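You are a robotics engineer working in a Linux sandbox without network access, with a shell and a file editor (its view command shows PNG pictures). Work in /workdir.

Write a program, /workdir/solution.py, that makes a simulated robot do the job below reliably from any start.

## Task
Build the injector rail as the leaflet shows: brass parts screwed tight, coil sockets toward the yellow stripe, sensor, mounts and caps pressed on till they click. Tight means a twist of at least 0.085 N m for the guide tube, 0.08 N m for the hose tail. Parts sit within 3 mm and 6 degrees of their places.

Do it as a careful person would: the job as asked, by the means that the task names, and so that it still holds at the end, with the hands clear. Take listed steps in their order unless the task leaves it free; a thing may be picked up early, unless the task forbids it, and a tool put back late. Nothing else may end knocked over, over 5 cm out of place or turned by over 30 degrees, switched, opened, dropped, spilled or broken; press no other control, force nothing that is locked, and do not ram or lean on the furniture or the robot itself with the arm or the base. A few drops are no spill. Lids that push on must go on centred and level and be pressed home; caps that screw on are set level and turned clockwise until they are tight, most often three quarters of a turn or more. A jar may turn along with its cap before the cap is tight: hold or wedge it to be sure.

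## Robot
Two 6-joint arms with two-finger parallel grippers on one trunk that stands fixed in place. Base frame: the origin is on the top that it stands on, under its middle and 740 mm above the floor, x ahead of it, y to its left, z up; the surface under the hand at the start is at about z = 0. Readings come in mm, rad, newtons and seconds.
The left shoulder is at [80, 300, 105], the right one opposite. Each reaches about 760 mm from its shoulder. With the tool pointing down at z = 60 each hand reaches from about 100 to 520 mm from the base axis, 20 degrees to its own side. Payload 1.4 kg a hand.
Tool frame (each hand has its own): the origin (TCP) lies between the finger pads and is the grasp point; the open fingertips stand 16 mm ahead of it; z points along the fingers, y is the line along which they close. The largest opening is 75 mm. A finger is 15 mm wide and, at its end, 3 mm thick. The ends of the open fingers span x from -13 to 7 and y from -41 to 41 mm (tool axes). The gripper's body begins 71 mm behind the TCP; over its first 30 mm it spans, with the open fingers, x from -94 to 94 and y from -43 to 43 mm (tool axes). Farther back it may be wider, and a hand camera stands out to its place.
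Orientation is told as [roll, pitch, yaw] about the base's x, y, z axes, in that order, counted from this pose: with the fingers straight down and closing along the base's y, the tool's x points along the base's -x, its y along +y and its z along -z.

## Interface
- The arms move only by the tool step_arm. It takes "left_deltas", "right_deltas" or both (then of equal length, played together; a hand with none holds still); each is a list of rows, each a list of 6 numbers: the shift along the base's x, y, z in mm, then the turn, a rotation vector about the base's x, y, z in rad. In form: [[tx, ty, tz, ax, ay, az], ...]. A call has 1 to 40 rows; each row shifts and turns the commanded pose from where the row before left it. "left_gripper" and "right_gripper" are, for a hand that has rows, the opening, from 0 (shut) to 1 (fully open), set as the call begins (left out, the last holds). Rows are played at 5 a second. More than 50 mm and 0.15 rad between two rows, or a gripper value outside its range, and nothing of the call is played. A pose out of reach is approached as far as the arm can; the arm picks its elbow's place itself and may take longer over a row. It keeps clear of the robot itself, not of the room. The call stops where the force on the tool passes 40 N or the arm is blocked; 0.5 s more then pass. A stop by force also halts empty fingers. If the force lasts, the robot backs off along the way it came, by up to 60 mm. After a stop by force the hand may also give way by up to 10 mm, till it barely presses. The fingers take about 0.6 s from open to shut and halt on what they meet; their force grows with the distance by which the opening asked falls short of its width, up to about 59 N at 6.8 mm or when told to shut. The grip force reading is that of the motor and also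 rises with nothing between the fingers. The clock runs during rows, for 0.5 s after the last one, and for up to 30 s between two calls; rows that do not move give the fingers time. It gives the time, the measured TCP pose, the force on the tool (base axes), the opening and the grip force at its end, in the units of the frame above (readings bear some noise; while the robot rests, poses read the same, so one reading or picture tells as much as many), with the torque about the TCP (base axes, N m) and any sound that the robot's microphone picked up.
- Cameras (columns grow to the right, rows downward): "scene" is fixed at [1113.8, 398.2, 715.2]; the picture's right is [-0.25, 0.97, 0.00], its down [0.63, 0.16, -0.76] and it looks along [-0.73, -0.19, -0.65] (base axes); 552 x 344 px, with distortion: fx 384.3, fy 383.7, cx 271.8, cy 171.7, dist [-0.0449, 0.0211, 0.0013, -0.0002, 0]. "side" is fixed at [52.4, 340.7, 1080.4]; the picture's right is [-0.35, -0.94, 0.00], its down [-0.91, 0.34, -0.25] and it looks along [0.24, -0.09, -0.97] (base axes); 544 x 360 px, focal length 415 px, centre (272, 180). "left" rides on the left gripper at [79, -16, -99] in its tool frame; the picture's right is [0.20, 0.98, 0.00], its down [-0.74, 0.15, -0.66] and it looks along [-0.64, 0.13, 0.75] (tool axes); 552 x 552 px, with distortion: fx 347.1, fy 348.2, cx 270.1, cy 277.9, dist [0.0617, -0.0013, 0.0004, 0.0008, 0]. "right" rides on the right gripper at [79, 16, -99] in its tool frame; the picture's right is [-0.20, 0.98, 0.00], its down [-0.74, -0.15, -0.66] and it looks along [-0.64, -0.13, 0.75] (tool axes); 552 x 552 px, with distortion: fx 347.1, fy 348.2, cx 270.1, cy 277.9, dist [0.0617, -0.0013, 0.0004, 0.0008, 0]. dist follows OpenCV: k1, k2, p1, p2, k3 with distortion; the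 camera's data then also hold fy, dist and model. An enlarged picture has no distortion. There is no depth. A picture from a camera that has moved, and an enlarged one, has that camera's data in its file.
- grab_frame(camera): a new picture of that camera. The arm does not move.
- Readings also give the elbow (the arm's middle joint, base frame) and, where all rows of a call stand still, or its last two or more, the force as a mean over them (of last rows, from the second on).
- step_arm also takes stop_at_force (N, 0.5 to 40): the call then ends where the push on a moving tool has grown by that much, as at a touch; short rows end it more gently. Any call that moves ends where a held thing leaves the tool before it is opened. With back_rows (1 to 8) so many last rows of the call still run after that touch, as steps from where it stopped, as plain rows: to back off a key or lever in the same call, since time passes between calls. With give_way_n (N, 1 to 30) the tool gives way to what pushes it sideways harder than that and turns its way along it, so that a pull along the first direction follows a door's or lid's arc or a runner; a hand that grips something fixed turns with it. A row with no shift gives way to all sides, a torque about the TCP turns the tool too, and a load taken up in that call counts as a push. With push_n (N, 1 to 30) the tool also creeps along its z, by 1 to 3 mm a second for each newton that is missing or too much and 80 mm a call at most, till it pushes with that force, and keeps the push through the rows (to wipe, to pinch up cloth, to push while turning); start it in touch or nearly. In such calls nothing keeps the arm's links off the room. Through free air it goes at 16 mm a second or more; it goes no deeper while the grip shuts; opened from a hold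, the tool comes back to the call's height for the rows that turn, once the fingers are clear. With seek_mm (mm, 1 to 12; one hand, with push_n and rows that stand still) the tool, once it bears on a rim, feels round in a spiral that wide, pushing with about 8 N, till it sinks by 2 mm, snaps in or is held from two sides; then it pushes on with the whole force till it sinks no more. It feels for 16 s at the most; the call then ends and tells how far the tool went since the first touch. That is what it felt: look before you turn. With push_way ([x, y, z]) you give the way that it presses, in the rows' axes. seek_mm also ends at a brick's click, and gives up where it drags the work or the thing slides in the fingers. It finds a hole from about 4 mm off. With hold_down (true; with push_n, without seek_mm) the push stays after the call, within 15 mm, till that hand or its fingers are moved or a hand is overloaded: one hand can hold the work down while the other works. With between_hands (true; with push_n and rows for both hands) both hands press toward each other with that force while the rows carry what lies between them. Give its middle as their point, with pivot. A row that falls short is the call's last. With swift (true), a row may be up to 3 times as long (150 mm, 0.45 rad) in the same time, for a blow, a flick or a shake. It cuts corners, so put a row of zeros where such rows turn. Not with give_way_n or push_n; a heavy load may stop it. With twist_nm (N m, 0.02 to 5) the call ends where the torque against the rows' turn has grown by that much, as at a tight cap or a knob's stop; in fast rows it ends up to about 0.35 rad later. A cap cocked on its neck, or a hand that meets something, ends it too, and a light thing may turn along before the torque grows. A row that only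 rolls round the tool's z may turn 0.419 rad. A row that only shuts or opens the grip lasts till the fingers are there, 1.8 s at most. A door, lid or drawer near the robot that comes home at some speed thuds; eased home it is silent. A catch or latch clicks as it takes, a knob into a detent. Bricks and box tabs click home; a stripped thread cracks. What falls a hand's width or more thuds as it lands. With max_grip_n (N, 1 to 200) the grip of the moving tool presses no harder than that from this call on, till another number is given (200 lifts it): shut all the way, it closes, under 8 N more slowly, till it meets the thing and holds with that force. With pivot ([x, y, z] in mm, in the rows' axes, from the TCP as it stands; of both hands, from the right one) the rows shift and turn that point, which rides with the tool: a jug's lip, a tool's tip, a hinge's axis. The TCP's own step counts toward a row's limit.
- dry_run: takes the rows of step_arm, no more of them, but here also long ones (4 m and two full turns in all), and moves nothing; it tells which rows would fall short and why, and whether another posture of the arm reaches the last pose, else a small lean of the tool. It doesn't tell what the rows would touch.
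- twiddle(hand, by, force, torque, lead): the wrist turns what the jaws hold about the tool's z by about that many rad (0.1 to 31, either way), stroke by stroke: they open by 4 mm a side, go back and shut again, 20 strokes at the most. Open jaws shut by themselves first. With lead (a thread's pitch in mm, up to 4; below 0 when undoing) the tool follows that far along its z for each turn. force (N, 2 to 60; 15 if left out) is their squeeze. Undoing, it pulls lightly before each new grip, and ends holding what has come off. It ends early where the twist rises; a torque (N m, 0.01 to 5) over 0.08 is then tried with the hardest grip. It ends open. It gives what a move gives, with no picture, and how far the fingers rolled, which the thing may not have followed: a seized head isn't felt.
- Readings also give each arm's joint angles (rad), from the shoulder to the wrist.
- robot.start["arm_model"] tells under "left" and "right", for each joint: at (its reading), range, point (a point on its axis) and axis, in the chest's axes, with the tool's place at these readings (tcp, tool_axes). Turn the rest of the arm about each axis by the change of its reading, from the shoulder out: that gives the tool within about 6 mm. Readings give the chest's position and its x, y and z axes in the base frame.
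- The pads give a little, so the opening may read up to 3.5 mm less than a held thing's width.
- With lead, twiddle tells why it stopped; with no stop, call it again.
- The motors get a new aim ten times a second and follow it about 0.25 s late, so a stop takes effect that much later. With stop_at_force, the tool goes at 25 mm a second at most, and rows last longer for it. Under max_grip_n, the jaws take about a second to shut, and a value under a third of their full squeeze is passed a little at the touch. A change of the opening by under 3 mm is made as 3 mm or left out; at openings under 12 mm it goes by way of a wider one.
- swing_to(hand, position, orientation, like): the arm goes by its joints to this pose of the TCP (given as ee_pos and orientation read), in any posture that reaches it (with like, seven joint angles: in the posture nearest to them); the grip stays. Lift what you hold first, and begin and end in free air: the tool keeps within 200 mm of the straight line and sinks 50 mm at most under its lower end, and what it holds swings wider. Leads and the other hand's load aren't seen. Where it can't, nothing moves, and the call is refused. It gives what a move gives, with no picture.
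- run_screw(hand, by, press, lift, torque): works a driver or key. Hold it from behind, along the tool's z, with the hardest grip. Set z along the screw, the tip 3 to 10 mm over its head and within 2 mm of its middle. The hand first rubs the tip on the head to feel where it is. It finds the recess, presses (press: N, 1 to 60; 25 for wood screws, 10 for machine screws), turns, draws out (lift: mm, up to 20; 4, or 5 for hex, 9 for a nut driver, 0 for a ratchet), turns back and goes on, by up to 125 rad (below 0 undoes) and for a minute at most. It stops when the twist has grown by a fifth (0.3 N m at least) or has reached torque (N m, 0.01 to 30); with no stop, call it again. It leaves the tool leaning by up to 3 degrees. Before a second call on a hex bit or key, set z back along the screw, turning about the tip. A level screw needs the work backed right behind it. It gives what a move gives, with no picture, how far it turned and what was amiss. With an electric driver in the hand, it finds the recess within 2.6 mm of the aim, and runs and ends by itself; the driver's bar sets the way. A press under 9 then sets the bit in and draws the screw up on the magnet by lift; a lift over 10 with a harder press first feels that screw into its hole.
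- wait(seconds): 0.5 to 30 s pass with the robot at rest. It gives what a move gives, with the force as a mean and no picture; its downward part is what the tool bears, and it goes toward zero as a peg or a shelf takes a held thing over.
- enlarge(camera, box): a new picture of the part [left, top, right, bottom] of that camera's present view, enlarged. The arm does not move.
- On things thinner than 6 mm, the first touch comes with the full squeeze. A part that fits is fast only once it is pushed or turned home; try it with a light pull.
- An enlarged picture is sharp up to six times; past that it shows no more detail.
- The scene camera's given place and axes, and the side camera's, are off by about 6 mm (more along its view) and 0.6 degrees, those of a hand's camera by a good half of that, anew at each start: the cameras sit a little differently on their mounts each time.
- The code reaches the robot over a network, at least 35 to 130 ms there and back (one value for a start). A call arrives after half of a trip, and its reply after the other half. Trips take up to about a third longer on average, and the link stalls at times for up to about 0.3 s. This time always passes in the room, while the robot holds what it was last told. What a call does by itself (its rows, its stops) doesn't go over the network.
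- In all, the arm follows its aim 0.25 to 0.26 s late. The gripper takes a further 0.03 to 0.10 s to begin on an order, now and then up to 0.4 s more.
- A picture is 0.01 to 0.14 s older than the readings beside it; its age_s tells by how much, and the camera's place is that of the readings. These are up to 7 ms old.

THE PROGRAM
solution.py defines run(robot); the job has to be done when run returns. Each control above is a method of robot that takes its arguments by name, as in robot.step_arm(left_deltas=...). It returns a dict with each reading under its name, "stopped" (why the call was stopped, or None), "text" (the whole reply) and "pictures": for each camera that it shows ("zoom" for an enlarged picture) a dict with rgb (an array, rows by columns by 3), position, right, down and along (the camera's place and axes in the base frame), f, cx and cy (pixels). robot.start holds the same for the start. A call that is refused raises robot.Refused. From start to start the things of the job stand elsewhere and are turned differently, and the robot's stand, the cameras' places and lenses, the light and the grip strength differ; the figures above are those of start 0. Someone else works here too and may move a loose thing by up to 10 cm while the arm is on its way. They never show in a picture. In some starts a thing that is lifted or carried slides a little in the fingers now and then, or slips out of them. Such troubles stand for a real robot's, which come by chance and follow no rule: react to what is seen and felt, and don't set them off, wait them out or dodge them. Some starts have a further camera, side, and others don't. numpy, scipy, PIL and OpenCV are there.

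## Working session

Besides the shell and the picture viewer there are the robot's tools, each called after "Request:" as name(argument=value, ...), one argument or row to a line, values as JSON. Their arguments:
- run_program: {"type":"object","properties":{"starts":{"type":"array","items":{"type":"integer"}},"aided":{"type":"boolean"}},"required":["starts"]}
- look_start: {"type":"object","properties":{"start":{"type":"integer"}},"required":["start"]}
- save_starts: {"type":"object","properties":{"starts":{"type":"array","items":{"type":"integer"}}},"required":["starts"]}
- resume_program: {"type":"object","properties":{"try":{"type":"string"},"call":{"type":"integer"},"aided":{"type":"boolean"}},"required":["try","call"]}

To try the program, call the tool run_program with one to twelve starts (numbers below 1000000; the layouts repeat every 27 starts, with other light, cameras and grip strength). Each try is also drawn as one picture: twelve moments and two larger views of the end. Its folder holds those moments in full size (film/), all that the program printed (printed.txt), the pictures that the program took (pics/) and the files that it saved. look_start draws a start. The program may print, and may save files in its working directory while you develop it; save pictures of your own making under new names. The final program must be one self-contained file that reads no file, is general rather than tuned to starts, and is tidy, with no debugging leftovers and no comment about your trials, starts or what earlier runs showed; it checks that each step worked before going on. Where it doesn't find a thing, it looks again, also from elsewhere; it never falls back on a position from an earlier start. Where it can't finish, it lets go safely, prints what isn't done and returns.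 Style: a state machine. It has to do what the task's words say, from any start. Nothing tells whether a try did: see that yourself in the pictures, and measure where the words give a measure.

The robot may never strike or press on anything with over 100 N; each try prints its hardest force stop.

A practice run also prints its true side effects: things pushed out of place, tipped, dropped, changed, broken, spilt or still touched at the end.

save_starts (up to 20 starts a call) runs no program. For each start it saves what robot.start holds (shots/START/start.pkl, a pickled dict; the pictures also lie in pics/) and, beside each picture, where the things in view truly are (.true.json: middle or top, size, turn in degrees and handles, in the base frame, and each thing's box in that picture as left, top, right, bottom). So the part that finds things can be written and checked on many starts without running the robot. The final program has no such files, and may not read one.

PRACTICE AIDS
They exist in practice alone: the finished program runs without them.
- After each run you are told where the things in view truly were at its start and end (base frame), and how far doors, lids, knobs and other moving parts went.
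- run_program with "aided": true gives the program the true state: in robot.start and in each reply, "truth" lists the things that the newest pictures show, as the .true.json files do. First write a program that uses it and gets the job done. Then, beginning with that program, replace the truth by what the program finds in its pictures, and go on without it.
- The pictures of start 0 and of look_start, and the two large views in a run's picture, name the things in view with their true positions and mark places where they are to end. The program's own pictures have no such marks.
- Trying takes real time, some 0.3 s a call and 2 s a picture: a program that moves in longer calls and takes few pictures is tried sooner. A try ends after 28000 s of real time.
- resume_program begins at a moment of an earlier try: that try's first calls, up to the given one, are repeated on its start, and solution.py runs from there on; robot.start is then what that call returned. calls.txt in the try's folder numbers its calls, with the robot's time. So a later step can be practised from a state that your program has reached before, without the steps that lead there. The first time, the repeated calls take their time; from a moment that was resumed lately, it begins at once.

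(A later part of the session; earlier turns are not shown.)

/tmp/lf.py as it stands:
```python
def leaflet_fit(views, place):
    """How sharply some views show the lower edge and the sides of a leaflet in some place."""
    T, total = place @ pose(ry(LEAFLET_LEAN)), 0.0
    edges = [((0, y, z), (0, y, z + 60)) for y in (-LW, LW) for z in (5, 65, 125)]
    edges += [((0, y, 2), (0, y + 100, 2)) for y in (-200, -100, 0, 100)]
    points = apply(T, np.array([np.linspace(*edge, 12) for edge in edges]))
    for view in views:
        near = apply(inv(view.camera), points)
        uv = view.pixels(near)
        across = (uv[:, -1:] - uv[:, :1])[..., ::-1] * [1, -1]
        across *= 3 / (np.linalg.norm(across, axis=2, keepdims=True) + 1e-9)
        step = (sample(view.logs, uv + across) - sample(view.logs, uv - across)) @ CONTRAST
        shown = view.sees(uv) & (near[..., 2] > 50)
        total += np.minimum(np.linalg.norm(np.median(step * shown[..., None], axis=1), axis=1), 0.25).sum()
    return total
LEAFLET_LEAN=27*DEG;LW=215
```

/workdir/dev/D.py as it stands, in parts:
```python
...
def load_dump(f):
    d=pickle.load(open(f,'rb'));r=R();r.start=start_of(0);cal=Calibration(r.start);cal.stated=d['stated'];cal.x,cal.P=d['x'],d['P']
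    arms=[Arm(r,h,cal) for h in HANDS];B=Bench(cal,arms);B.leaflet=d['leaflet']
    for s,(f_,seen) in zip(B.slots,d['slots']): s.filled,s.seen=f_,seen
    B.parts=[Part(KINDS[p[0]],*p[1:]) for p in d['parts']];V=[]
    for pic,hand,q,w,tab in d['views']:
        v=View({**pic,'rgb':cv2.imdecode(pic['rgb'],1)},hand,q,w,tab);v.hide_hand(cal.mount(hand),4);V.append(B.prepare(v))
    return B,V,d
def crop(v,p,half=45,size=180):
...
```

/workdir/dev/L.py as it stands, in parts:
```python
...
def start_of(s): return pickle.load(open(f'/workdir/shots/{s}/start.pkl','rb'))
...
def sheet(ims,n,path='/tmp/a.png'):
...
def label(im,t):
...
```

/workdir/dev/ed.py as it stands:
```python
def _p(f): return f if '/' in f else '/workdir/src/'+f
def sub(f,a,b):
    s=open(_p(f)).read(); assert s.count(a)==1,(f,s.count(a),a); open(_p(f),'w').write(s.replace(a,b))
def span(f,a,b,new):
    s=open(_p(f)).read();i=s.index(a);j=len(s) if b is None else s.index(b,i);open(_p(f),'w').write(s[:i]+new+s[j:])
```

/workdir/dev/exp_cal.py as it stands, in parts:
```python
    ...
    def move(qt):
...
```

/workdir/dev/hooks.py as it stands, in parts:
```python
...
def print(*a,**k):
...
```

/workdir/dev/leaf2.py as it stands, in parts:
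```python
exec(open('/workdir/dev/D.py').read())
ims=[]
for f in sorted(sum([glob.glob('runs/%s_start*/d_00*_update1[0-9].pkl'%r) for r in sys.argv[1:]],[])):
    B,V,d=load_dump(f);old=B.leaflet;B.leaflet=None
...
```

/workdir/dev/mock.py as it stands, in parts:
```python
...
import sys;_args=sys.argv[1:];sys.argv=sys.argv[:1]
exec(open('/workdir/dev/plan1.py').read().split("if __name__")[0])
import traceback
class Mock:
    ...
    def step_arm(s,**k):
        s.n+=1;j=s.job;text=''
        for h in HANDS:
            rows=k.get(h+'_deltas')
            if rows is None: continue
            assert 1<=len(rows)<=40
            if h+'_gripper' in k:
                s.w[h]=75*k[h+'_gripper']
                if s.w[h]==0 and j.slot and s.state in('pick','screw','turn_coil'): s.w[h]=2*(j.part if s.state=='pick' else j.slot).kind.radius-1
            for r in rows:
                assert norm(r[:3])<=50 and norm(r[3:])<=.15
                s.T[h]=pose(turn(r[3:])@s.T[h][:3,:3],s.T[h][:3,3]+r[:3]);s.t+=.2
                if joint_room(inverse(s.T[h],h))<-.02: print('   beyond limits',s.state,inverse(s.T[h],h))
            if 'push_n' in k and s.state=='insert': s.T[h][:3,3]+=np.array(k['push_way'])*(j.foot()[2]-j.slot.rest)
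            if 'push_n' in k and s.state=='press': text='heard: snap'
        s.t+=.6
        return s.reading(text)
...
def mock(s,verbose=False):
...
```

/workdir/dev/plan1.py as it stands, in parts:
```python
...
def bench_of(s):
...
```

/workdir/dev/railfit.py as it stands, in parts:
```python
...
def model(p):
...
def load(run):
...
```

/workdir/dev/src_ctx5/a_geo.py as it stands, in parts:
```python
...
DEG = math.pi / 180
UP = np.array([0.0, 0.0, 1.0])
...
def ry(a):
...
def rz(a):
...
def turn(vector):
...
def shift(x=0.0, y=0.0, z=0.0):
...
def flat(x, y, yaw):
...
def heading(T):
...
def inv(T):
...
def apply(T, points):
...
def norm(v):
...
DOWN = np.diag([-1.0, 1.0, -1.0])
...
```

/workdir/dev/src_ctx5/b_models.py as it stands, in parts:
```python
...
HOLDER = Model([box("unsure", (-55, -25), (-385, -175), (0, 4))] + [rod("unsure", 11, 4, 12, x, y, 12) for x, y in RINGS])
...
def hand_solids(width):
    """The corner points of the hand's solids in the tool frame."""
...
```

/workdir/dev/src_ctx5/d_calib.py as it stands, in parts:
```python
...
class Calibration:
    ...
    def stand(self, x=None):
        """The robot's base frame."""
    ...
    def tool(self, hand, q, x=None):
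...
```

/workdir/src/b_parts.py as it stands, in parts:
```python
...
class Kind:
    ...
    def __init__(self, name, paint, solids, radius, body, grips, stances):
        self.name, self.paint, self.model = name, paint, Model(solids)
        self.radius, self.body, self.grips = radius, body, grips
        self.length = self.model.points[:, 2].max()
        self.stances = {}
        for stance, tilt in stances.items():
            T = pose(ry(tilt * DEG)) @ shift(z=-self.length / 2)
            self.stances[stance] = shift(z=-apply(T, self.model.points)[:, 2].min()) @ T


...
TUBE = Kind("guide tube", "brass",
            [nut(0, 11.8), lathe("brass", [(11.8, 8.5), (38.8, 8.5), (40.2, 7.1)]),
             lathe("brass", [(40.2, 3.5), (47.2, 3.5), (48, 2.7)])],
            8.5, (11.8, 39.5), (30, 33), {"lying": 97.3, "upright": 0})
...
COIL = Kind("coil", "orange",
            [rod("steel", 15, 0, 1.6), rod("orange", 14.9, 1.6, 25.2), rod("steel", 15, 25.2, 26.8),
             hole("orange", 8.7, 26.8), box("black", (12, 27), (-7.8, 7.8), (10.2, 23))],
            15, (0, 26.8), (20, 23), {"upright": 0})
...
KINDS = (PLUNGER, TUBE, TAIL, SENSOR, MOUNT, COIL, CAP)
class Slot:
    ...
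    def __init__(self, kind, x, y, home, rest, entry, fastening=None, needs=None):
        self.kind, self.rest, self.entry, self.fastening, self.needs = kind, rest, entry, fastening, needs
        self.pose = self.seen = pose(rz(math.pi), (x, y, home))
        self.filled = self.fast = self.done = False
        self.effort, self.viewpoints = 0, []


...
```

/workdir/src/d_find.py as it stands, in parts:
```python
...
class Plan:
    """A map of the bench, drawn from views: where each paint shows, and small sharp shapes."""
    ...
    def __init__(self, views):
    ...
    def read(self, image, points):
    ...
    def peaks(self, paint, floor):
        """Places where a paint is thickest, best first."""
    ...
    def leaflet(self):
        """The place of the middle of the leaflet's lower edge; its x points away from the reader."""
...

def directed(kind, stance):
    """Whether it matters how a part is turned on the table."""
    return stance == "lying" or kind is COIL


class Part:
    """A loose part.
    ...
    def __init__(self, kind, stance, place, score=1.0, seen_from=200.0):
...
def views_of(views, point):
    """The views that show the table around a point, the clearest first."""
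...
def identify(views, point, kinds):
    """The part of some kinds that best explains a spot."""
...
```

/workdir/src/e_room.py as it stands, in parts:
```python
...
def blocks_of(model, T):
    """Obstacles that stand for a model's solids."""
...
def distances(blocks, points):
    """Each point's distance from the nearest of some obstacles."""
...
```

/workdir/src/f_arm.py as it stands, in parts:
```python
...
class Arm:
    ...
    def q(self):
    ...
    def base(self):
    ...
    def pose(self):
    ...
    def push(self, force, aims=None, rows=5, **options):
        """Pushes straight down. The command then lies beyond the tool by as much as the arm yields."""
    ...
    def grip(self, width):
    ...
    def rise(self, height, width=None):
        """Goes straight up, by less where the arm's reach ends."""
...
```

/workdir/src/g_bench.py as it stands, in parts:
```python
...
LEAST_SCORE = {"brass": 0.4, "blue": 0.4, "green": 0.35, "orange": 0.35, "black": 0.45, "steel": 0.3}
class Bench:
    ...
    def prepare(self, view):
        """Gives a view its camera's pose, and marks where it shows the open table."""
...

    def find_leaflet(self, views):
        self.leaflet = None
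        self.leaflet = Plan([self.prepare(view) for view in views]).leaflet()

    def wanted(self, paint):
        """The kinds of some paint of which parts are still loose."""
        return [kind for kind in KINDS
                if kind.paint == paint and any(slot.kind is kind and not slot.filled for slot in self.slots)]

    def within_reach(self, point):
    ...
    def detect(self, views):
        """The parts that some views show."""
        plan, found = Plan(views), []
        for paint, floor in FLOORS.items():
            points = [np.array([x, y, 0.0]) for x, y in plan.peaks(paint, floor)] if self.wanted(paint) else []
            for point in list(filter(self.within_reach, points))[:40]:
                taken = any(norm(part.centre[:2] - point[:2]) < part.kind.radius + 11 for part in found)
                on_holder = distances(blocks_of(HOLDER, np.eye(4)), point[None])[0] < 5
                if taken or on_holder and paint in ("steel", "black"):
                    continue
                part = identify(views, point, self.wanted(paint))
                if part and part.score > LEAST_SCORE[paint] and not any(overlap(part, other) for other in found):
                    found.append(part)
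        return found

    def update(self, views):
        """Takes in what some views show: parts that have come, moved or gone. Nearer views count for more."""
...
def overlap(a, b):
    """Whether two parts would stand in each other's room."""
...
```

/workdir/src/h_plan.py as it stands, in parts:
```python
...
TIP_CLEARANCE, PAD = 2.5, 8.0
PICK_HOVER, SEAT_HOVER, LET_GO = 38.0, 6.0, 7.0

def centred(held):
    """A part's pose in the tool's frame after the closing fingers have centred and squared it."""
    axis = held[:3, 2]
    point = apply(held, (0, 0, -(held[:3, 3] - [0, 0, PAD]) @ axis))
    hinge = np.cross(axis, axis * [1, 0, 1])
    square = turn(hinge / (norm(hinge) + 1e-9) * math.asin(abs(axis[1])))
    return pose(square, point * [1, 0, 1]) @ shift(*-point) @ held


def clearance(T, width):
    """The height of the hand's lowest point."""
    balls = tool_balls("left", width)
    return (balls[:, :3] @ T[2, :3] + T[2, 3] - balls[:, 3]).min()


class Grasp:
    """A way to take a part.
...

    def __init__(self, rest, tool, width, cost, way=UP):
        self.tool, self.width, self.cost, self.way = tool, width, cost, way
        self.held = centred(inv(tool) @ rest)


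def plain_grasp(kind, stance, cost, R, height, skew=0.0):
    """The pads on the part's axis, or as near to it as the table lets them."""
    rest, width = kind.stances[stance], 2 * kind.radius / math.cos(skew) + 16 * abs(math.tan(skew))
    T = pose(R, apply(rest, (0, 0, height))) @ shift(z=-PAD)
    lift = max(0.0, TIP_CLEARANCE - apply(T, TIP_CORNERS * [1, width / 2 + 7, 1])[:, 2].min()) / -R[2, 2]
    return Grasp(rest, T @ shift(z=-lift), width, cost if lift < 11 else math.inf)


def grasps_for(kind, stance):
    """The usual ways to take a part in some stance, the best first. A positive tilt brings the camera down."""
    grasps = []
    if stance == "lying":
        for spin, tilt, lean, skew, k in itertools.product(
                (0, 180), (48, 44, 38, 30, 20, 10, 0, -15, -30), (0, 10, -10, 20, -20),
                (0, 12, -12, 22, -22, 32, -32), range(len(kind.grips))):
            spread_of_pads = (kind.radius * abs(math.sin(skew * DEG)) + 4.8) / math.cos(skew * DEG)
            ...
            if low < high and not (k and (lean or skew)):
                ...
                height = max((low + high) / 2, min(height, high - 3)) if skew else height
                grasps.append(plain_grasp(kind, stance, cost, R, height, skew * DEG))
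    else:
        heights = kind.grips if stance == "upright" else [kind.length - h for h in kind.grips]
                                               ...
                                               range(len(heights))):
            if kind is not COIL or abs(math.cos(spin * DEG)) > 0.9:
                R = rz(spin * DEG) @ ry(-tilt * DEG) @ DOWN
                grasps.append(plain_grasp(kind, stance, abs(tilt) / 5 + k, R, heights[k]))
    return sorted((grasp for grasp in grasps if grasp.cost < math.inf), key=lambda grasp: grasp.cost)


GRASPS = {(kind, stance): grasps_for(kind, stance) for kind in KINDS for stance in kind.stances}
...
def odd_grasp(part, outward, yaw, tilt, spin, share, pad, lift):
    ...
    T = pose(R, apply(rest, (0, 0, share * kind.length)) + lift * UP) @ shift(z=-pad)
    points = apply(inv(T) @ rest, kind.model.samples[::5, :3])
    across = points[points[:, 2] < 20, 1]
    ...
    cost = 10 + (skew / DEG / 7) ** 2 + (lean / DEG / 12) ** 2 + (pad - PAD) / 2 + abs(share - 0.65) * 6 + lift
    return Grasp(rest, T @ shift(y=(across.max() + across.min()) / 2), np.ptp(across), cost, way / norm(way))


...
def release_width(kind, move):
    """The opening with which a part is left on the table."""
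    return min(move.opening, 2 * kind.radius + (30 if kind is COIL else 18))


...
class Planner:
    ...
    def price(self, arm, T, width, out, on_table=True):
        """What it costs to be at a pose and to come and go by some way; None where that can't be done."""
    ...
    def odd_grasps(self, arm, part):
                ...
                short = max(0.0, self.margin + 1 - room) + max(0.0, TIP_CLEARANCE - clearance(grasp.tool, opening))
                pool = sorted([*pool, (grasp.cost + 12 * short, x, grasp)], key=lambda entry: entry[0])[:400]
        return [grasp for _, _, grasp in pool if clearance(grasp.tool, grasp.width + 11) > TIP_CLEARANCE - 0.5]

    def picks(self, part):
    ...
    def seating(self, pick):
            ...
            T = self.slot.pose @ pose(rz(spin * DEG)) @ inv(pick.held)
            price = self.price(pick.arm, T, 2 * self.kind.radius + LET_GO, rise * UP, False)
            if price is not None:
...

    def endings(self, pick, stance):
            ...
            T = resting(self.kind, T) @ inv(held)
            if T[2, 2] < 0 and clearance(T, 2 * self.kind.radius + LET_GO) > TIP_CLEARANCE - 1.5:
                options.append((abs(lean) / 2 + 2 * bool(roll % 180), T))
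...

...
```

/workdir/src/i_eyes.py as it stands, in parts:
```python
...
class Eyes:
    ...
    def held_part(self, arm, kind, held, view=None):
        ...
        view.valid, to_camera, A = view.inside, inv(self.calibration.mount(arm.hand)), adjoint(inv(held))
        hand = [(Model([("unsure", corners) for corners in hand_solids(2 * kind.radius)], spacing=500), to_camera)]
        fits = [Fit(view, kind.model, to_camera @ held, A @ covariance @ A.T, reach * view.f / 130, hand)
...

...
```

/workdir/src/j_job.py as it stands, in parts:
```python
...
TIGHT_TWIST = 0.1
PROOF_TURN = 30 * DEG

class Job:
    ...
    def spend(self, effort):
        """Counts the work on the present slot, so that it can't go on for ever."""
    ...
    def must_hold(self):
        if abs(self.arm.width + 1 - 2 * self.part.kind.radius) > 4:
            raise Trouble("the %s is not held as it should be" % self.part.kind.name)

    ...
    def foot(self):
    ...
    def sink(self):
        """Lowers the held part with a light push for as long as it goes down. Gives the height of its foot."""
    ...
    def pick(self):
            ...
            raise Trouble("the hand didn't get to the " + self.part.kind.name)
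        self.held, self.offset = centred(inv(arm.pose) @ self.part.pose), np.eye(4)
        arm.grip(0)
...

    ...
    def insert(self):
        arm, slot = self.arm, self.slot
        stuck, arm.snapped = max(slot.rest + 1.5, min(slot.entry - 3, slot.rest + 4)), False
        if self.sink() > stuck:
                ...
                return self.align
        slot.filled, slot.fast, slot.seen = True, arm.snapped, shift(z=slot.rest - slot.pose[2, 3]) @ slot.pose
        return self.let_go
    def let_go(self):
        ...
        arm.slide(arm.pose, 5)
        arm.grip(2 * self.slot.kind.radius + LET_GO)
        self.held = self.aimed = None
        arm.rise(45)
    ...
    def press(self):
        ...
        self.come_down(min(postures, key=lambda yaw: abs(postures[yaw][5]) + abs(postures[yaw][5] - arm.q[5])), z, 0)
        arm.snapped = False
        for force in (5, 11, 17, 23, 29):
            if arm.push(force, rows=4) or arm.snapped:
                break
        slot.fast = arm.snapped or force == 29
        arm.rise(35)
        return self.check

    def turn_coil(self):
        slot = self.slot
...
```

```bash
cd /workdir && cp -r src dev/src_ctx7 && cat > /tmp/e.py <<'EOF'
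exec(open('dev/ed.py').read())
# leaflet
s=open('/tmp/lf.py').read().split('LEAFLET_LEAN=')[0].replace('LEAFLET_LEAN','30 * DEG').replace('-LW, LW','-210, 210')
sub('d_find.py','def directed(',s+'\n\ndef directed(')
span('g_bench.py','    def find_leaflet','    def wanted','''    def find_leaflet(self, views):
        self.leaflet = None
        place = Plan([self.prepare(view) for view in views]).leaflet()
        if place is not None:
            steps = itertools.product(range(-8, 17, 3), range(-48, 49, 3), np.arange(-3, 4, 1.5) * DEG)
            self.leaflet = max((place @ flat(*step) for step in steps), key=lambda T: leaflet_fit(views, T)) @ shift(-4)

''')
# peaks
span('g_bench.py','            for point in list(filter(self.within_reach','        return found','''            points = [point for point in points if self.within_reach(point) and not (
                paint in ("steel", "black") and distances(blocks_of(HOLDER, np.eye(4)), point[None])[0] < 5)]
            free = (point for point in points
                    if all(norm(part.centre[:2] - point[:2]) > part.kind.radius + 11 for part in found))
            for point in itertools.islice(free, 45):
                part = identify(views, point, self.wanted(paint))
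                if part and part.score > LEAST_SCORE[paint] and not any(overlap(part, other) for other in found):
                    found.append(part)
''')
# grip span
span('h_plan.py','def centred(held):','def clearance(','''def between_fingers(kind, held, margin=0.0):
    """Where the closing fingers meet a part: the least and the greatest y."""
    x, y, z = apply(held, kind.skin).T
    met = y[(z < 16 + margin) & (x < 4.8 + margin) & (x > 0.9 * z - 19.2 - 1.35 * margin)]
    return np.array([met.min(), met.max()]) if len(met) else np.zeros(2)


def grip_width(kind, held):
    """The opening with which a part is held. A coil may be held across its socket."""
    return 2 * kind.radius + 12 * (kind is COIL and abs(held[1, 0]) > 0.97)


def centred(kind, held):
    """A part's pose in the tool's frame after the closing fingers have centred and squared it."""
    axis, extra = held[:3, 2], grip_width(kind, held) - 2 * kind.radius
    point = apply(held, (0, 0, -(held[:3, 3] - [0, 0, PAD]) @ axis))
    hinge = np.cross(axis, axis * [1, 0, 1])
    square = turn(hinge / (norm(hinge) + 1e-9) * math.asin(abs(axis[1])))
    held = pose(square, point * [1, 0, 1]) @ shift(*-point) @ held
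    return held @ pose(rz(math.atan(held[1, 1] / held[1, 0]))) @ shift(-extra / 2) if extra else held


def misfit(kind, held):
    """By how much the fingers would close on something else than the section that they should take."""
    return max(abs(np.ptp(between_fingers(kind, held, margin)) - grip_width(kind, held)) for margin in (-1.0, 1.0))


''')
sub('h_plan.py','''    def __init__(self, rest, tool, width, cost, way=UP):
        self.tool, self.width, self.cost, self.way = tool, width, cost, way
        self.held = centred(inv(tool) @ rest)
''','''    def __init__(self, kind, rest, tool, width, cost, way=UP):
        self.tool, self.width, self.cost, self.way = tool, width, cost, way
        self.held = centred(kind, inv(tool) @ rest)
''')
sub('h_plan.py','''    rest, width = kind.stances[stance], 2 * kind.radius / math.cos(skew) + 16 * abs(math.tan(skew))
    T = pose(R, apply(rest, (0, 0, height))) @ shift(z=-PAD)
''','''    rest = kind.stances[stance]
    width = grip_width(kind, inv(pose(R)) @ rest)
    T = pose(R, apply(rest, (width / 2 - kind.radius, 0, height))) @ shift(z=-PAD)
    width = width / math.cos(skew) + 16 * abs(math.tan(skew))
''')
sub('h_plan.py','''    return Grasp(rest, T @ shift(z=-lift), width, cost if lift < 11 else math.inf)
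''','''    grasp = Grasp(kind, rest, T @ shift(z=-lift), width, cost)
    return grasp if lift < 11 and misfit(kind, grasp.held) < 1 else None
''')
sub('h_plan.py','''                grasps.append(plain_grasp(kind, stance, cost, R, height, skew * DEG))
''','''                options = (plain_grasp(kind, stance, cost + more / 2, R, height + more, skew * DEG)
                           for more in (0, 2, 4, 6) if not more or height + more < high + 2)
                grasps.append(next(filter(None, options), None))
''')
sub('h_plan.py','''            if kind is not COIL or abs(math.cos(spin * DEG)) > 0.9:
                R = rz(spin * DEG) @ ry(-tilt * DEG) @ DOWN
                grasps.append(plain_grasp(kind, stance, abs(tilt) / 5 + k, R, heights[k]))
    return sorted((grasp for grasp in grasps if grasp.cost < math.inf), key=lambda grasp: grasp.cost)
''','''            awkward = 3 * (kind is COIL and abs(math.sin(spin * DEG)) > 0.4)
            R = rz(spin * DEG) @ ry(-tilt * DEG) @ DOWN
            grasps.append(plain_grasp(kind, stance, abs(tilt) / 5 + k + awkward, R, heights[k]))
    return sorted(filter(None, grasps), key=lambda grasp: grasp.cost)
''')
sub('h_plan.py','kind.model.samples[::5, :3])','kind.skin[::3])')
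sub('h_plan.py','    return Grasp(rest, T @ shift(y=(','    return Grasp(kind, rest, T @ shift(y=(')
sub('h_plan.py','''                pool = sorted([*pool, (grasp.cost + 12 * short, x, grasp)], key=lambda entry: entry[0])[:400]
        return [grasp for _, _, grasp in pool if clearance(grasp.tool, grasp.width + 11) > TIP_CLEARANCE - 0.5]
''','''                short += min(3.0, max(0.0, misfit(part.kind, grasp.held) - 1))
                pool = sorted([*pool, (grasp.cost + 12 * short, x, grasp)], key=lambda entry: entry[0])[:400]
        return [grasp for _, _, grasp in pool if misfit(part.kind, grasp.held) < 1.5
                and clearance(grasp.tool, grasp.width + 11) > TIP_CLEARANCE - 0.5]
''')
sub('h_plan.py','return min(move.opening, 2 * kind.radius + (30 if kind is COIL else 18))','return min(move.opening, grip_width(kind, move.held) + 18)')
sub('h_plan.py','price = self.price(pick.arm, T, 2 * self.kind.radius + LET_GO, rise * UP, False)','price = self.price(pick.arm, T, grip_width(self.kind, pick.held) + LET_GO, rise * UP, False)')
sub('h_plan.py','clearance(T, 2 * self.kind.radius + LET_GO)','clearance(T, grip_width(self.kind, held) + LET_GO)')
sub('b_parts.py','        self.length = self.model.points[:, 2].max()\n','        self.length, self.skin = self.model.points[:, 2].max(), self.model.samples[:, :3]\n')
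sub('i_eyes.py','hand_solids(2 * kind.radius)], spacing=500), to_camera)]','hand_solids(grip_width(kind, held))], spacing=500), to_camera)]')
sub('j_job.py','if abs(self.arm.width + 1 - 2 * self.part.kind.radius) > 4:','if abs(self.arm.width + 1 - grip_width(self.part.kind, self.held)) > 4:')
sub('j_job.py','centred(inv(arm.pose) @ self.part.pose), np.eye(4)','centred(self.part.kind, inv(arm.pose) @ self.part.pose), np.eye(4)')
sub('j_job.py','        arm.grip(2 * self.slot.kind.radius + LET_GO)\n','        arm.grip(grip_width(self.slot.kind, self.held) + LET_GO)\n')
# insertion threshold
span('j_job.py','        stuck, arm.snapped = max(','        slot.filled, slot.fast','''        arm.snapped = False
        if self.sink() > slot.rest + 1.3:
            arm.push(6, rows=3, seek_mm=4)
            if self.sink() > slot.rest + 1.3 + slot.misses + 2 * (slot.fastening == "screw") and not arm.snapped:
                arm.rise(slot.entry + SEAT_HOVER - self.foot()[2])
                slot.misses += 1
                self.spend(4)
                return self.align
''')
sub('b_parts.py','self.effort, self.viewpoints = 0, []','self.effort, self.misses, self.viewpoints = 0, 0, []')
EOF
python3 /tmp/e.py; cat > /tmp/t7.py <<'EOF'
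exec(open('/workdir/dev/L.py').read())
for (k,s),g in GRASPS.items(): print(k.name,s,len(g),sorted({round(math.atan2(-x.held[0,2],-x.held[2,2])/DEG/10)*10 for x in g}) if s=='lying' else sorted({round(heading(x.tool@pose(DOWN))/DEG)%360 for x in g if abs(x.tool[2,2])>.99}) if k is COIL else '')
EOF
time OMP_NUM_THREADS=1 python3 /tmp/t7.py; (OMP_NUM_THREADS=1 timeout 560 python3 dev/mock.py 21 25 18 23 5 > /tmp/m1.txt 2>&1 &  OMP_NUM_THREADS=1 timeout 560 python3 dev/mock.py 0 1 2 13 22 > /tmp/m2.txt 2>&1; wait); cut -c1-150 /tmp/m1.txt /tmp/m2.txt | tail -40
```

```text
plunger upright 528 
plunger lying 352 [-120, -100, -90, -80, -70, -60, -50, -40, 60, 80, 90, 100, 110, 120, 130, 140]
plunger inverted 528 
guide tube lying 496 [-100, -90, -80, -70, -60, -50, 70, 80, 100, 110, 120, 130, 140, 150]
guide tube upright 528 
hose tail lying 312 [-90, -80, -70, -60, 70, 80, 90, 100, 110, 120, 130]
hose tail upright 528 
sensor lying 394 [-120, -100, -90, -80, -70, -60, -50, -40, 60, 80, 90, 100, 110, 120, 130, 140]
sensor inverted 264 
mount lying 280 [-120, -100, -90, -80, -70, -60, -50, -40, 60, 80, 90, 100, 110, 120, 130, 140]
mount upright 528 
coil upright 258 [0, 15, 90, 135, 150, 165, 180, 195, 210, 225, 270, 345]
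cap upright 528 
cap lying 288 [-120, -100, -90, -80, -70, -60, -50, -40, 60, 80, 90, 100, 110, 120, 130, 140]
                    ~~~~^^^^^^^^
  File "/workdir/dev/mock.py", line 37, in mock
    B,_=bench_of(s);r=Mock(start_of(s));j=r.job=Job(r)
        ~~~~~~~~^^^
  File "<string>", line 8, in bench_of
FileNotFoundError: [Errno 2] No such file or directory: '/workdir/dev/maps/25.pkl'
   0 search coil Trouble: too many attempts at the coil ('upright', array([126.02,  98.64,  13.43]))
Not done: the coil at +63 mm along the rail
Not done: the cap at +63 mm along the rail
0 ###############.###. robot 1366s calls 625 picks 31 cpu 34s right
   1 pick coil Trouble: the coil is not held as it should be ('upright', array([65.82, 33.61, 13.43]))
   1 pick coil Trouble: the coil is not held as it should be ('upright', array([  3.81, 253.11,  13.43]))
   1 pick coil Trouble: the coil is not held as it should be ('upright', array([65.82, 33.61, 13.43]))
   1 pick coil Trouble: the coil is not held as it should be ('upright', array([  3.81, 253.11,  13.43]))
   1 pick coil Trouble: the coil is not held as it should be ('upright', array([65.82, 33.61, 13.43]))
   detour right [-0.5  -0.6   1.9   1.45 -0.   -0.  ] [ 0.   -0.1   1.45  1.45  0.45 -1.57] 4 29 -16
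   detour right [-0.   -0.1   1.45  1.45  0.45 -1.57] [-0.5  -0.6   1.9   1.45  0.    0.  ] 4 -16 29
   detour right [-0.5  -0.6   1.9   1.45  0.    0.  ] [ 0.   -0.1   1.45  1.45  0.45 -1.57] 4 29 -16
   detour right [-0.   -0.1   1.45  1.45  0.45 -1.57] [-0.5  -0.6   1.9   1.45  0.    0.  ] 4 -16 29
   1 search coil Trouble: too many attempts at the coil ('upright', array([-140.  ,  100.  ,   13.43]))
Not done: the coil at +63 mm along the rail
Not done: the cap at +63 mm along the rail
1 ###############.###. robot 1403s calls 654 picks 38 cpu 37s right
   2 pick coil Trouble: the coil is not held as it should be ('upright', array([-11.3 , 243.43,  13.43]))
2 #################### robot 1411s calls 680 picks 37 cpu 36s 
   13 plan guide tube Trouble: no way to take the guide tube ('lying', array([258.27, 352.18,  10.31]))
   13 plan guide tube Trouble: no way to take the guide tube ('lying', array([258.27, 352.18,  10.31]))
   13 search guide tube Trouble: too many attempts at the guide tube None
   13 search hose tail Trouble: too many attempts at the hose tail None
   13 pick coil Trouble: the coil is not held as it should be ('upright', array([-46.3 , 206.76,  13.43]))
Not done: the guide tube at +63 mm along the rail
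Not done: the hose tail at +104 mm along the rail
Not done: the coil at +63 mm along the rail
Not done: the cap at +63 mm along the rail
13 #######.###.###.###. robot 1090s calls 502 picks 24 cpu 35s right
   22 pick coil Trouble: the coil is not held as it should be ('upright', array([-108.97,  -45.83,   13.43]))
   22 pick coil Trouble: the coil is not held as it should be ('upright', array([ 44.55, 240.04,  13.43]))
   22 pick coil Trouble: the coil is not held as it should be ('upright', array([-213.02,  185.02,   13.43]))
   22 pick coil Trouble: the coil is not held as it should be ('upright', array([ 44.55, 240.04,  13.43]))
22 #################### robot 1389s calls 654 picks 36 cpu 28s 
real	0m2.018s
user	0m1.948s
sys	0m0.036s
```

```bash
cd /workdir && cat dev/plan1.py; cat > dev/mkbench.py <<'EOF'
exec(open('/workdir/dev/D.py').read())
import os
F='/workdir/dev/benches.pkl';out=pickle.load(open(F,'rb')) if os.path.exists(F) else {}
for f in sorted(sum([glob.glob('runs/%s_start*/d_00*_update1[0-9].pkl'%r) for r in sys.argv[1:]],[])):
    s=int(f.split('/')[1][9:]);B,V,d=load_dump(f);B.find_leaflet(V);B.parts=[];B.update([B.prepare(v) for v in V])
    out[s]=dict(x=d['x'],P=d['P'],leaflet=B.leaflet,parts=[(KINDS.index(p.kind),p.stance,p.place,p.score,p.seen_from) for p in B.parts])
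    print(s,[sum(p.kind is k and p.score>.42 for p in B.parts) for k in KINDS],len(B.parts),end='; ',flush=True)
pickle.dump(out,open(F,'wb'))
EOF
OMP_NUM_THREADS=1 timeout 560 python3 dev/mkbench.py 019 021
```

```text
exec(open('/workdir/dev/L.py').read())
class R: pass
def bench_of(s):
    r=R();r.start=start_of(s);cal=Calibration(r.start);arms=[Arm(r,h,cal) for h in HANDS];B=Bench(cal,arms)
    for a in arms:
        T=forward(np.array([.5*SIDE[a.hand],-.6,1.9,1.45,0,0]),a.hand);M=T[:3,:3]@DOWN
        a.reading={a.hand+'_ee_pos':T[:3,3],a.hand+'_orientation':[math.atan2(M[2,1],M[2,2]),-math.asin(M[2,0]),math.atan2(M[1,0],M[0,0])]}
    cal.x,cal.P,B.leaflet,parts=pickle.load(open(f'/workdir/dev/maps/{s}.pkl','rb'));B.parts=[Part(KINDS[k],st,p,sc) for k,st,p,sc in parts]
    return B,arms
if __name__=='__main__':
  for s in map(int,sys.argv[1:]):
    B,arms=bench_of(s);out=[];t00=time.time();n=[sum(p.kind is k for p in B.parts) for k in KINDS]
    need={k:sum(x.kind is k for x in B.slots) for k in KINDS}
    B.parts=[p for k in KINDS for p in sorted([p for p in B.parts if p.kind is k],key=lambda p:-p.score)[:need[k]]]
    for slot in B.slots:
        C=[p for p in B.parts if p.kind is slot.kind]
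        if not C: out.append('none');slot.filled=True;continue
        part=C[0];t0=time.time();tx=''
        for _ in range(5):
            m=Planner(B,arms[:1],part,slot,False).next_move() or Planner(B,arms,part,slot,False).next_move() or Planner(B,arms[:1],part,slot,True).next_move() or Planner(B,arms,part,slot,True).next_move()
            B.forget(part)
            if not m: tx+='FAIL(r%d)'%min(norm((part.centre-a.shoulder)[:2]) for a in arms);break
            tx+=m.arm.hand[0]+('%d'%m.cost)+'*'*(m.grasp.way is not UP)
            if m.into: break
            part=m.result;B.parts.append(part);tx+=part.stance[0].upper()
        slot.filled=True;out.append(slot.kind.name[:2]+':'+tx+('[%ds]'%(time.time()-t0) if time.time()-t0>6 else ''))
    import re
    print(s,'%ds'%(time.time()-t00),*[o for o in out if 'FAIL' in o or '*' in o or 'none' in o or '[' in o or ':r' in o or max(map(int,re.findall(r'\d+',o)))>=30],flush=True)
0 [np.int64(3), np.int64(4), np.int64(1), np.int64(1), np.int64(2), np.int64(4), np.int64(5)] 25; 1 [np.int64(3), np.int64(4), np.int64(1), np.int64(1), np.int64(2), np.int64(4), np.int64(4)] 22; 10 [np.int64(3), np.int64(4), np.int64(1), np.int64(1), np.int64(2), np.int64(4), np.int64(4)] 22; 11 [np.int64(4), np.int64(4), np.int64(1), np.int64(1), np.int64(2), np.int64(4), np.int64(5)] 22; 12 [np.int64(4), np.int64(4), np.int64(1), np.int64(1), np.int64(2), np.int64(4), np.int64(4)] 20; 13 [np.int64(4), np.int64(4), np.int64(1), np.int64(1), np.int64(2), np.int64(4), np.int64(4)] 21; 14 [np.int64(4), np.int64(4), np.int64(1), np.int64(1), np.int64(2), np.int64(4), np.int64(4)] 21; 5 [np.int64(4), np.int64(3), np.int64(1), np.int64(1), np.int64(2), np.int64(4), np.int64(4)] 21; 6 [np.int64(4), np.int64(4), np.int64(1), np.int64(1), np.int64(2), np.int64(4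), np.int64(4)] 20; 7 [np.int64(5), np.int64(4), np.int64(1), np.int64(1), np.int64(2), np.int64(3), np.int64(5)] 21; 8 [np.int64(3), np.int64(4), np.int64(1), np.int64(1), np.int64(2), np.int64(3), np.int64(5)] 24; 9 [np.int64(3), np.int64(4), np.int64(1), np.int64(1), np.int64(2), np.int64(4), np.int64(4)] 22; 15 [np.int64(4), np.int64(4), np.int64(1), np.int64(1), np.int64(2), np.int64(4), np.int64(4)] 21; 16 [np.int64(4), np.int64(4), np.int64(1), np.int64(1), np.int64(2), np.int64(4), np.int64(4)] 22; 17 [np.int64(5), np.int64(4), np.int64(1), np.int64(1), np.int64(2), np.int64(4), np.int64(4)] 22; 18 [np.int64(4), np.int64(4), np.int64(1), np.int64(1), np.int64(2), np.int64(4), np.int64(4)] 22; 19 [np.int64(4), np.int64(4), np.int64(1), np.int64(1), np.int64(2), np.int64(4), np.int64(4)] 21; 20 [np.int64(4), np.int64(4), np.int64(1), np.int64(1), np.int64(2), np.int64(4), np.int64(4)] 22; 21 [np.int64(4), np.int64(4), np.int64(1), np.int64(1), np.int64(2), np.int64(4), np.int64(4)] 22; 22 [np.int64(4), np.int64(4), np.int64(1), np.int64(1), np.int64(2), np.int64(4), np.int64(4)] 22; 23 [np.int64(4), np.int64(4), np.int64(1), np.int64(1), np.int64(2), np.int64(4), np.int64(4)] 20; 24 [np.int64(3), np.int64(4), np.int64(1), np.int64(1), np.int64(2), np.int64(4), np.int64(5)] 22; 25 [np.int64(4), np.int64(4), np.int64(3), np.int64(1), np.int64(2), np.int64(4), np.int64(4)] 23; 26 [np.int64(4), np.int64(4), np.int64(1), np.int64(1), np.int64(2), np.int64(4), np.int64(4)] 20; 
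```

```bash
cd /workdir && sed -i 's/\[sum(p.kind is k and p.score>.42 for p in B.parts) for k in KINDS\]/"".join(str(sum(p.kind is k and p.score>.42 for p in B.parts)) for k in KINDS)/' dev/mkbench.py && python3 - <<'EOF'
exec(open('/workdir/dev/ed.py').read())
sub('/workdir/dev/plan1.py',"    cal.x,cal.P,B.leaflet,parts=pickle","""    D=pickle.load(open('/workdir/dev/benches.pkl','rb'))
    if s in D:
        d=D[s];cal.x,cal.P,B.leaflet=d['x'],d['P'],d['leaflet'];B.parts=[Part(KINDS[p[0]],*p[1:]) for p in d['parts']];return B,arms
    cal.x,cal.P,B.leaflet,parts=pickle""")
sub('/workdir/dev/plan1.py',"r.start=start_of(s)","r.start=start_of(0)")
sub('/workdir/dev/mock.py',"r=Mock(start_of(s))","r=Mock(start_of(0))")
sub('/workdir/dev/mock.py',"s.w[h]=2*(j.part if s.state=='pick' else j.slot).kind.radius-1","s.w[h]=(grip_width(j.part.kind,j.held) if s.state=='pick' else 2*j.slot.kind.radius)-1")
EOF
cat > /tmp/t8.py <<'EOF'
import sys;sys.argv=sys.argv[:1]
exec(open('/workdir/dev/plan1.py').read().split("if __name__")[0])
LY=pickle.load(open('dev/layouts.pkl','rb'));print(type(LY),list(LY)[:3],str(LY[0])[:300])
EOF
python3 /tmp/t8.py
```

```text
<class 'dict'> [0, 1, 2] [{'name': 'plunger', 'centre': [505.0, 112.0, 13.0], 'size': [12.0, 12.0, 26.0], 'yaw': -59.0, 'tilt': 0, 'foot_top_z': [0.0, 26.0]}, {'name': 'injector coil', 'centre': [173.0, 92.0, 14.0], 'size': [30.0, 42.0, 27.0], 'yaw': 153.0, 'tilt': 0, 'foot_top_z': [0.0, 27.0]}, {'name': 'plunger', 'centre'
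```

```bash
cd /workdir && cat > dev/missed.py <<'EOF'
import sys;sys.argv=sys.argv[:1]
exec(open('/workdir/dev/plan1.py').read().split("if __name__")[0])
LY=pickle.load(open('dev/layouts.pkl','rb'))
for s in sorted(pickle.load(open('/workdir/dev/benches.pkl','rb'))):
    B,_=bench_of(s);out=[]
    for t in LY[s%27]:
        c=apply(B.calibration.stand(),t['centre']);k=[k for k in KINDS if k.name.split()[-1]==t['name'].split()[-1]]
        if not k: continue
        m=[p for p in B.parts if norm((p.centre-c)[:2])<28]
        if not any(p.kind is k[0] and p.score>.42 for p in m): out.append('%s(%d,%d)%s'%(k[0].name,c[0],c[1],[(p.kind.name,round(float(p.score),2)) for p in m]))
    if out: print(s,len(LY[s%27]),*out)
EOF
python3 dev/missed.py;  (OMP_NUM_THREADS=1 timeout 560 python3 dev/mock.py 21 25 18 23 5 19 20 24 26 > /tmp/m1.txt 2>&1 &  OMP_NUM_THREADS=1 timeout 560 python3 dev/mock.py 0 1 2 13 22 14 16 17 > /tmp/m2.txt 2>&1; wait); cut -c1-150 /tmp/m1.txt /tmp/m2.txt | grep -v "detour\|Not done" | tail -40
```

```text
0 16 plunger(-213,-174)[('plunger', 0.38)]
1 16 plunger(-166,-403)[('plunger', 0.41)]
5 16 guide tube(-275,235)[]
7 16 coil(25,304)[('plunger', 0.48)]
8 16 plunger(-173,-340)[('plunger', 0.36)] plunger(-104,-148)[('plunger', 0.31)] coil(-89,296)[('plunger', 0.54)]
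9 16 plunger(-190,-334)[('plunger', 0.37)]
10 16 plunger(-70,84)[('plunger', 0.32)]
24 16 plunger(16,-266)[('plunger', 0.38)]
25 16 coil(-177,302)[] coil(97,92)[] coil(54,433)[] guide tube(338,234)[]
21 #################### robot 1333s calls 620 picks 30 cpu 25s 
25 #################### robot 1336s calls 644 picks 33 cpu 35s right
18 #################### robot 1339s calls 640 picks 32 cpu 29s 
23 #################### robot 1385s calls 646 picks 33 cpu 32s 
   5 search guide tube Trouble: too many attempts at the guide tube None
   5 search hose tail Trouble: too many attempts at the hose tail None
5 #######.###.###.###. robot 1079s calls 495 picks 23 cpu 26s right
19 #################### robot 1348s calls 646 picks 33 cpu 26s 
20 #################### robot 1300s calls 618 picks 30 cpu 30s 
24 #################### robot 1347s calls 647 picks 33 cpu 26s 
26 #################### robot 1333s calls 634 picks 33 cpu 30s right
0 #################### robot 1434s calls 662 picks 34 cpu 36s right
1 #################### robot 1345s calls 648 picks 35 cpu 40s 
2 #################### robot 1387s calls 668 picks 35 cpu 40s 
   13 plan guide tube Trouble: no way to take the guide tube ('lying', array([258.86, 351.71,  10.31]))
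   13 plan guide tube Trouble: no way to take the guide tube ('lying', array([258.86, 351.71,  10.31]))
   13 search guide tube Trouble: too many attempts at the guide tube None
   13 search hose tail Trouble: too many attempts at the hose tail None
13 #######.###.###.###. robot 1123s calls 515 picks 23 cpu 36s right
22 #################### robot 1343s calls 625 picks 31 cpu 25s 
14 #################### robot 1349s calls 638 picks 32 cpu 27s 
16 #################### robot 1331s calls 628 picks 31 cpu 26s 
17 #################### robot 1396s calls 633 picks 32 cpu 38s right
```

```bash
cd /workdir && cat > /tmp/t9.py <<'EOF'
exec(open('/workdir/dev/D.py').read())
ims=[]
for s,p,k in (('019_start7',(25,304),COIL),('019_start8',(-89,296),COIL),('019_start5',(-275,235),TUBE),('021_start25',(97,92),COIL),('021_start25',(338,234),TUBE)):
    B,V,d=load_dump(glob.glob('runs/%s/d_00*_update1[0-9].pkl'%s)[0]);p=np.array([*p,0.]);P=Plan(V)
    r=identify(V,p,[k]);print(s,r and (r.centre,round(r.score,2)),[(x,P.read(cv2.GaussianBlur(P.maps[k.paint],(0,0),4),x[None,None])) for x in P.peaks(k.paint,.005) if norm(x-p[:2])<40],len(views_of(V,p)))
    if '25' in s and k is COIL: print([(q.kind.name,q.centre[:2].round()) for q in B.parts if q.kind.paint in('brass','orange')]);print(B.calibration.stand()[:3,3],B.calibration.base('left')[:3,3])
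    vs=views_of(V,p)[:3];ims+=[label(crop(v,p+10*UP,60,160)[0],s) for v in vs]
sheet(ims,8)
EOF
OMP_NUM_THREADS=1 timeout 560 python3 /tmp/t9.py
```

```text
019_start7 (array([ 14.96, 303.73,  13.43]), np.float64(0.05)) [(array([ 22., 302.]), array([[0.17]], dtype=float32))] 3
019_start8 (array([-77.3 , 292.18,  13.43]), np.float64(0.56)) [(array([-74., 284.]), array([[0.26]], dtype=float32))] 5
019_start5 None [] 0
021_start25 (array([115.15,  69.48,  13.43]), np.float64(0.75)) [(array([104.,  70.]), array([[0.44]], dtype=float32))] 7
[('guide tube', array([355., 212.])), ('hose tail', array([ 177., -406.])), ('guide tube', array([135., -15.])), ('guide tube', array([-63., 141.])), ('guide tube', array([ 22., 281.])), ('hose tail', array([-139.,  514.])), ('coil', array([116.,  70.])), ('coil', array([-75.,  69.])), ('coil', array([-148.,  293.])), ('coil', array([ 85., 423.]))]
[-339.28 -177.82    0.  ] [-340.44 -176.59    0.06]
021_start25 (array([343.94, 215.01,  10.31]), np.float64(0.46)) [(array([348., 202.]), array([[0.84]], dtype=float32))] 2
```

View /tmp/a.png

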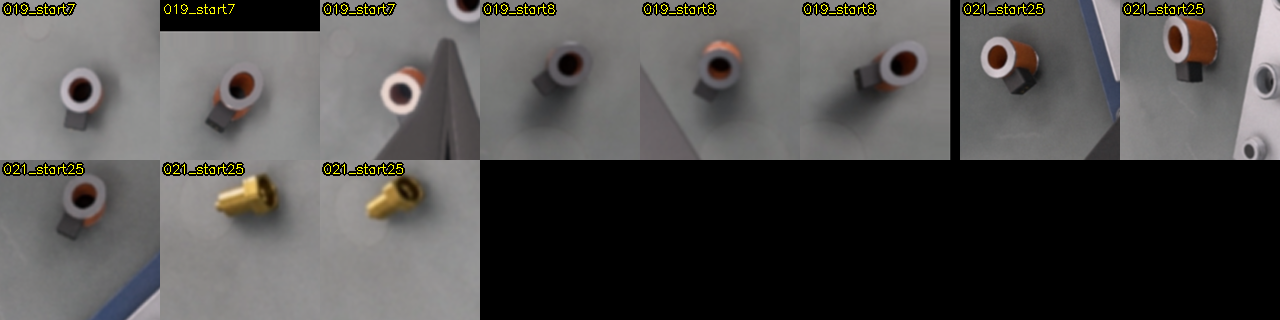

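```bash
cd /workdir && python3 - <<'EOF'
import pickle,numpy as np
LY=pickle.load(open('dev/layouts.pkl','rb'))
for s,L in LY.items():
    o=[]
    for t in L:
        c=np.array(t['centre'][:2]);r=min(np.linalg.norm(c-[60,y]) for y in (300,-300))-20
        if r>620 or r<150: o.append('%s%s r%d tilt%d'%(t['name'],c,r,t['tilt']))
    if o: print(s,*o)
EOF
ls runs | grep -E "start(3|4|2)$"; ls shots/3/pics
```

```text
0 guide tube[211. 366.] r144 tilt97
1 plunger[183. 239.] r117 tilt0
2 coil cap[189. 262.] r114 tilt0 guide tube[218. 330.] r140 tilt97
3 injector coil[174. 228.] r114 tilt0 plunger[769. -39.] r735 tilt0 coil cap[714. -43.] r682 tilt0 coil cap[687. 147.] r625 tilt0
4 injector coil[634. 704.] r681 tilt0
5 injector coil[474. 818.] r643 tilt0 coil cap[160. 169.] r144 tilt0
7 plunger[ 142. -177.] r127 tilt0 guide tube[132. 418.] r118 tilt97
8 guide tube[195. 260.] r120 tilt97
9 plunger[ 72. 131.] r149 tilt0
10 plunger[205. 233.] r139 tilt0 plunger[214. 339.] r138 tilt0 guide tube[161. 414.] r132 tilt97
11 guide tube[643. 592.] r632 tilt97 guide tube[192. 275.] r114 tilt97 coil cap[115. 184.] r108 tilt0
12 coil cap[216. 257.] r141 tilt0 guide tube[222. 336.] r145 tilt97
13 guide tube[571. 800.] r694 tilt97
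14 injector coil[167. 358.] r101 tilt0 plunger[214. 237.] r146 tilt0 guide tube[144. 434.] r138 tilt97
16 injector coil[186. 410.] r147 tilt0 guide tube[175. 253.] r104 tilt97
17 injector coil[161. 365.] r100 tilt0 coil cap[ 171. -254.] r100 tilt0 guide tube[191. 205.] r141 tilt97 coil cap[  68. -139.] r141 tilt0
18 plunger[204. 339.] r129 tilt0 coil cap[207. 296.] r127 tilt0
19 coil cap[211. 240.] r142 tilt0
20 plunger[204. 338.] r128 tilt0 coil cap[129. 154.] r141 tilt0
21 injector coil[149. 281.] r71 tilt0 guide tube[190. 219.] r133 tilt97
23 guide tube[619. 685.] r658 tilt97
24 injector coil[559. 743.] r647 tilt0
27 guide tube[211. 366.] r144 tilt97
28 plunger[183. 239.] r117 tilt0
003_start2
006_start2
006_start4
007_start2
007_start3
007_start4
018_start4
000_left.json
000_left.png
000_left.true.json
000_right.json
000_right.png
000_right.true.json
000_scene.json
000_scene.png
000_scene.true.json
000_side.json
000_side.png
000_side.true.json
```

```bash
cd /workdir && python3 - <<'EOF'
exec(open('/workdir/dev/L.py').read())
ims=[]
for s in (3,4):
    P=start_of(s)['pictures'];ims+=[P['scene']['rgb'].copy(),P['side']['rgb'].copy() if 'side' in P else P['left']['rgb'][:360].copy()]
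sheet(ims,2)
EOF
```

```text
(no output)
```

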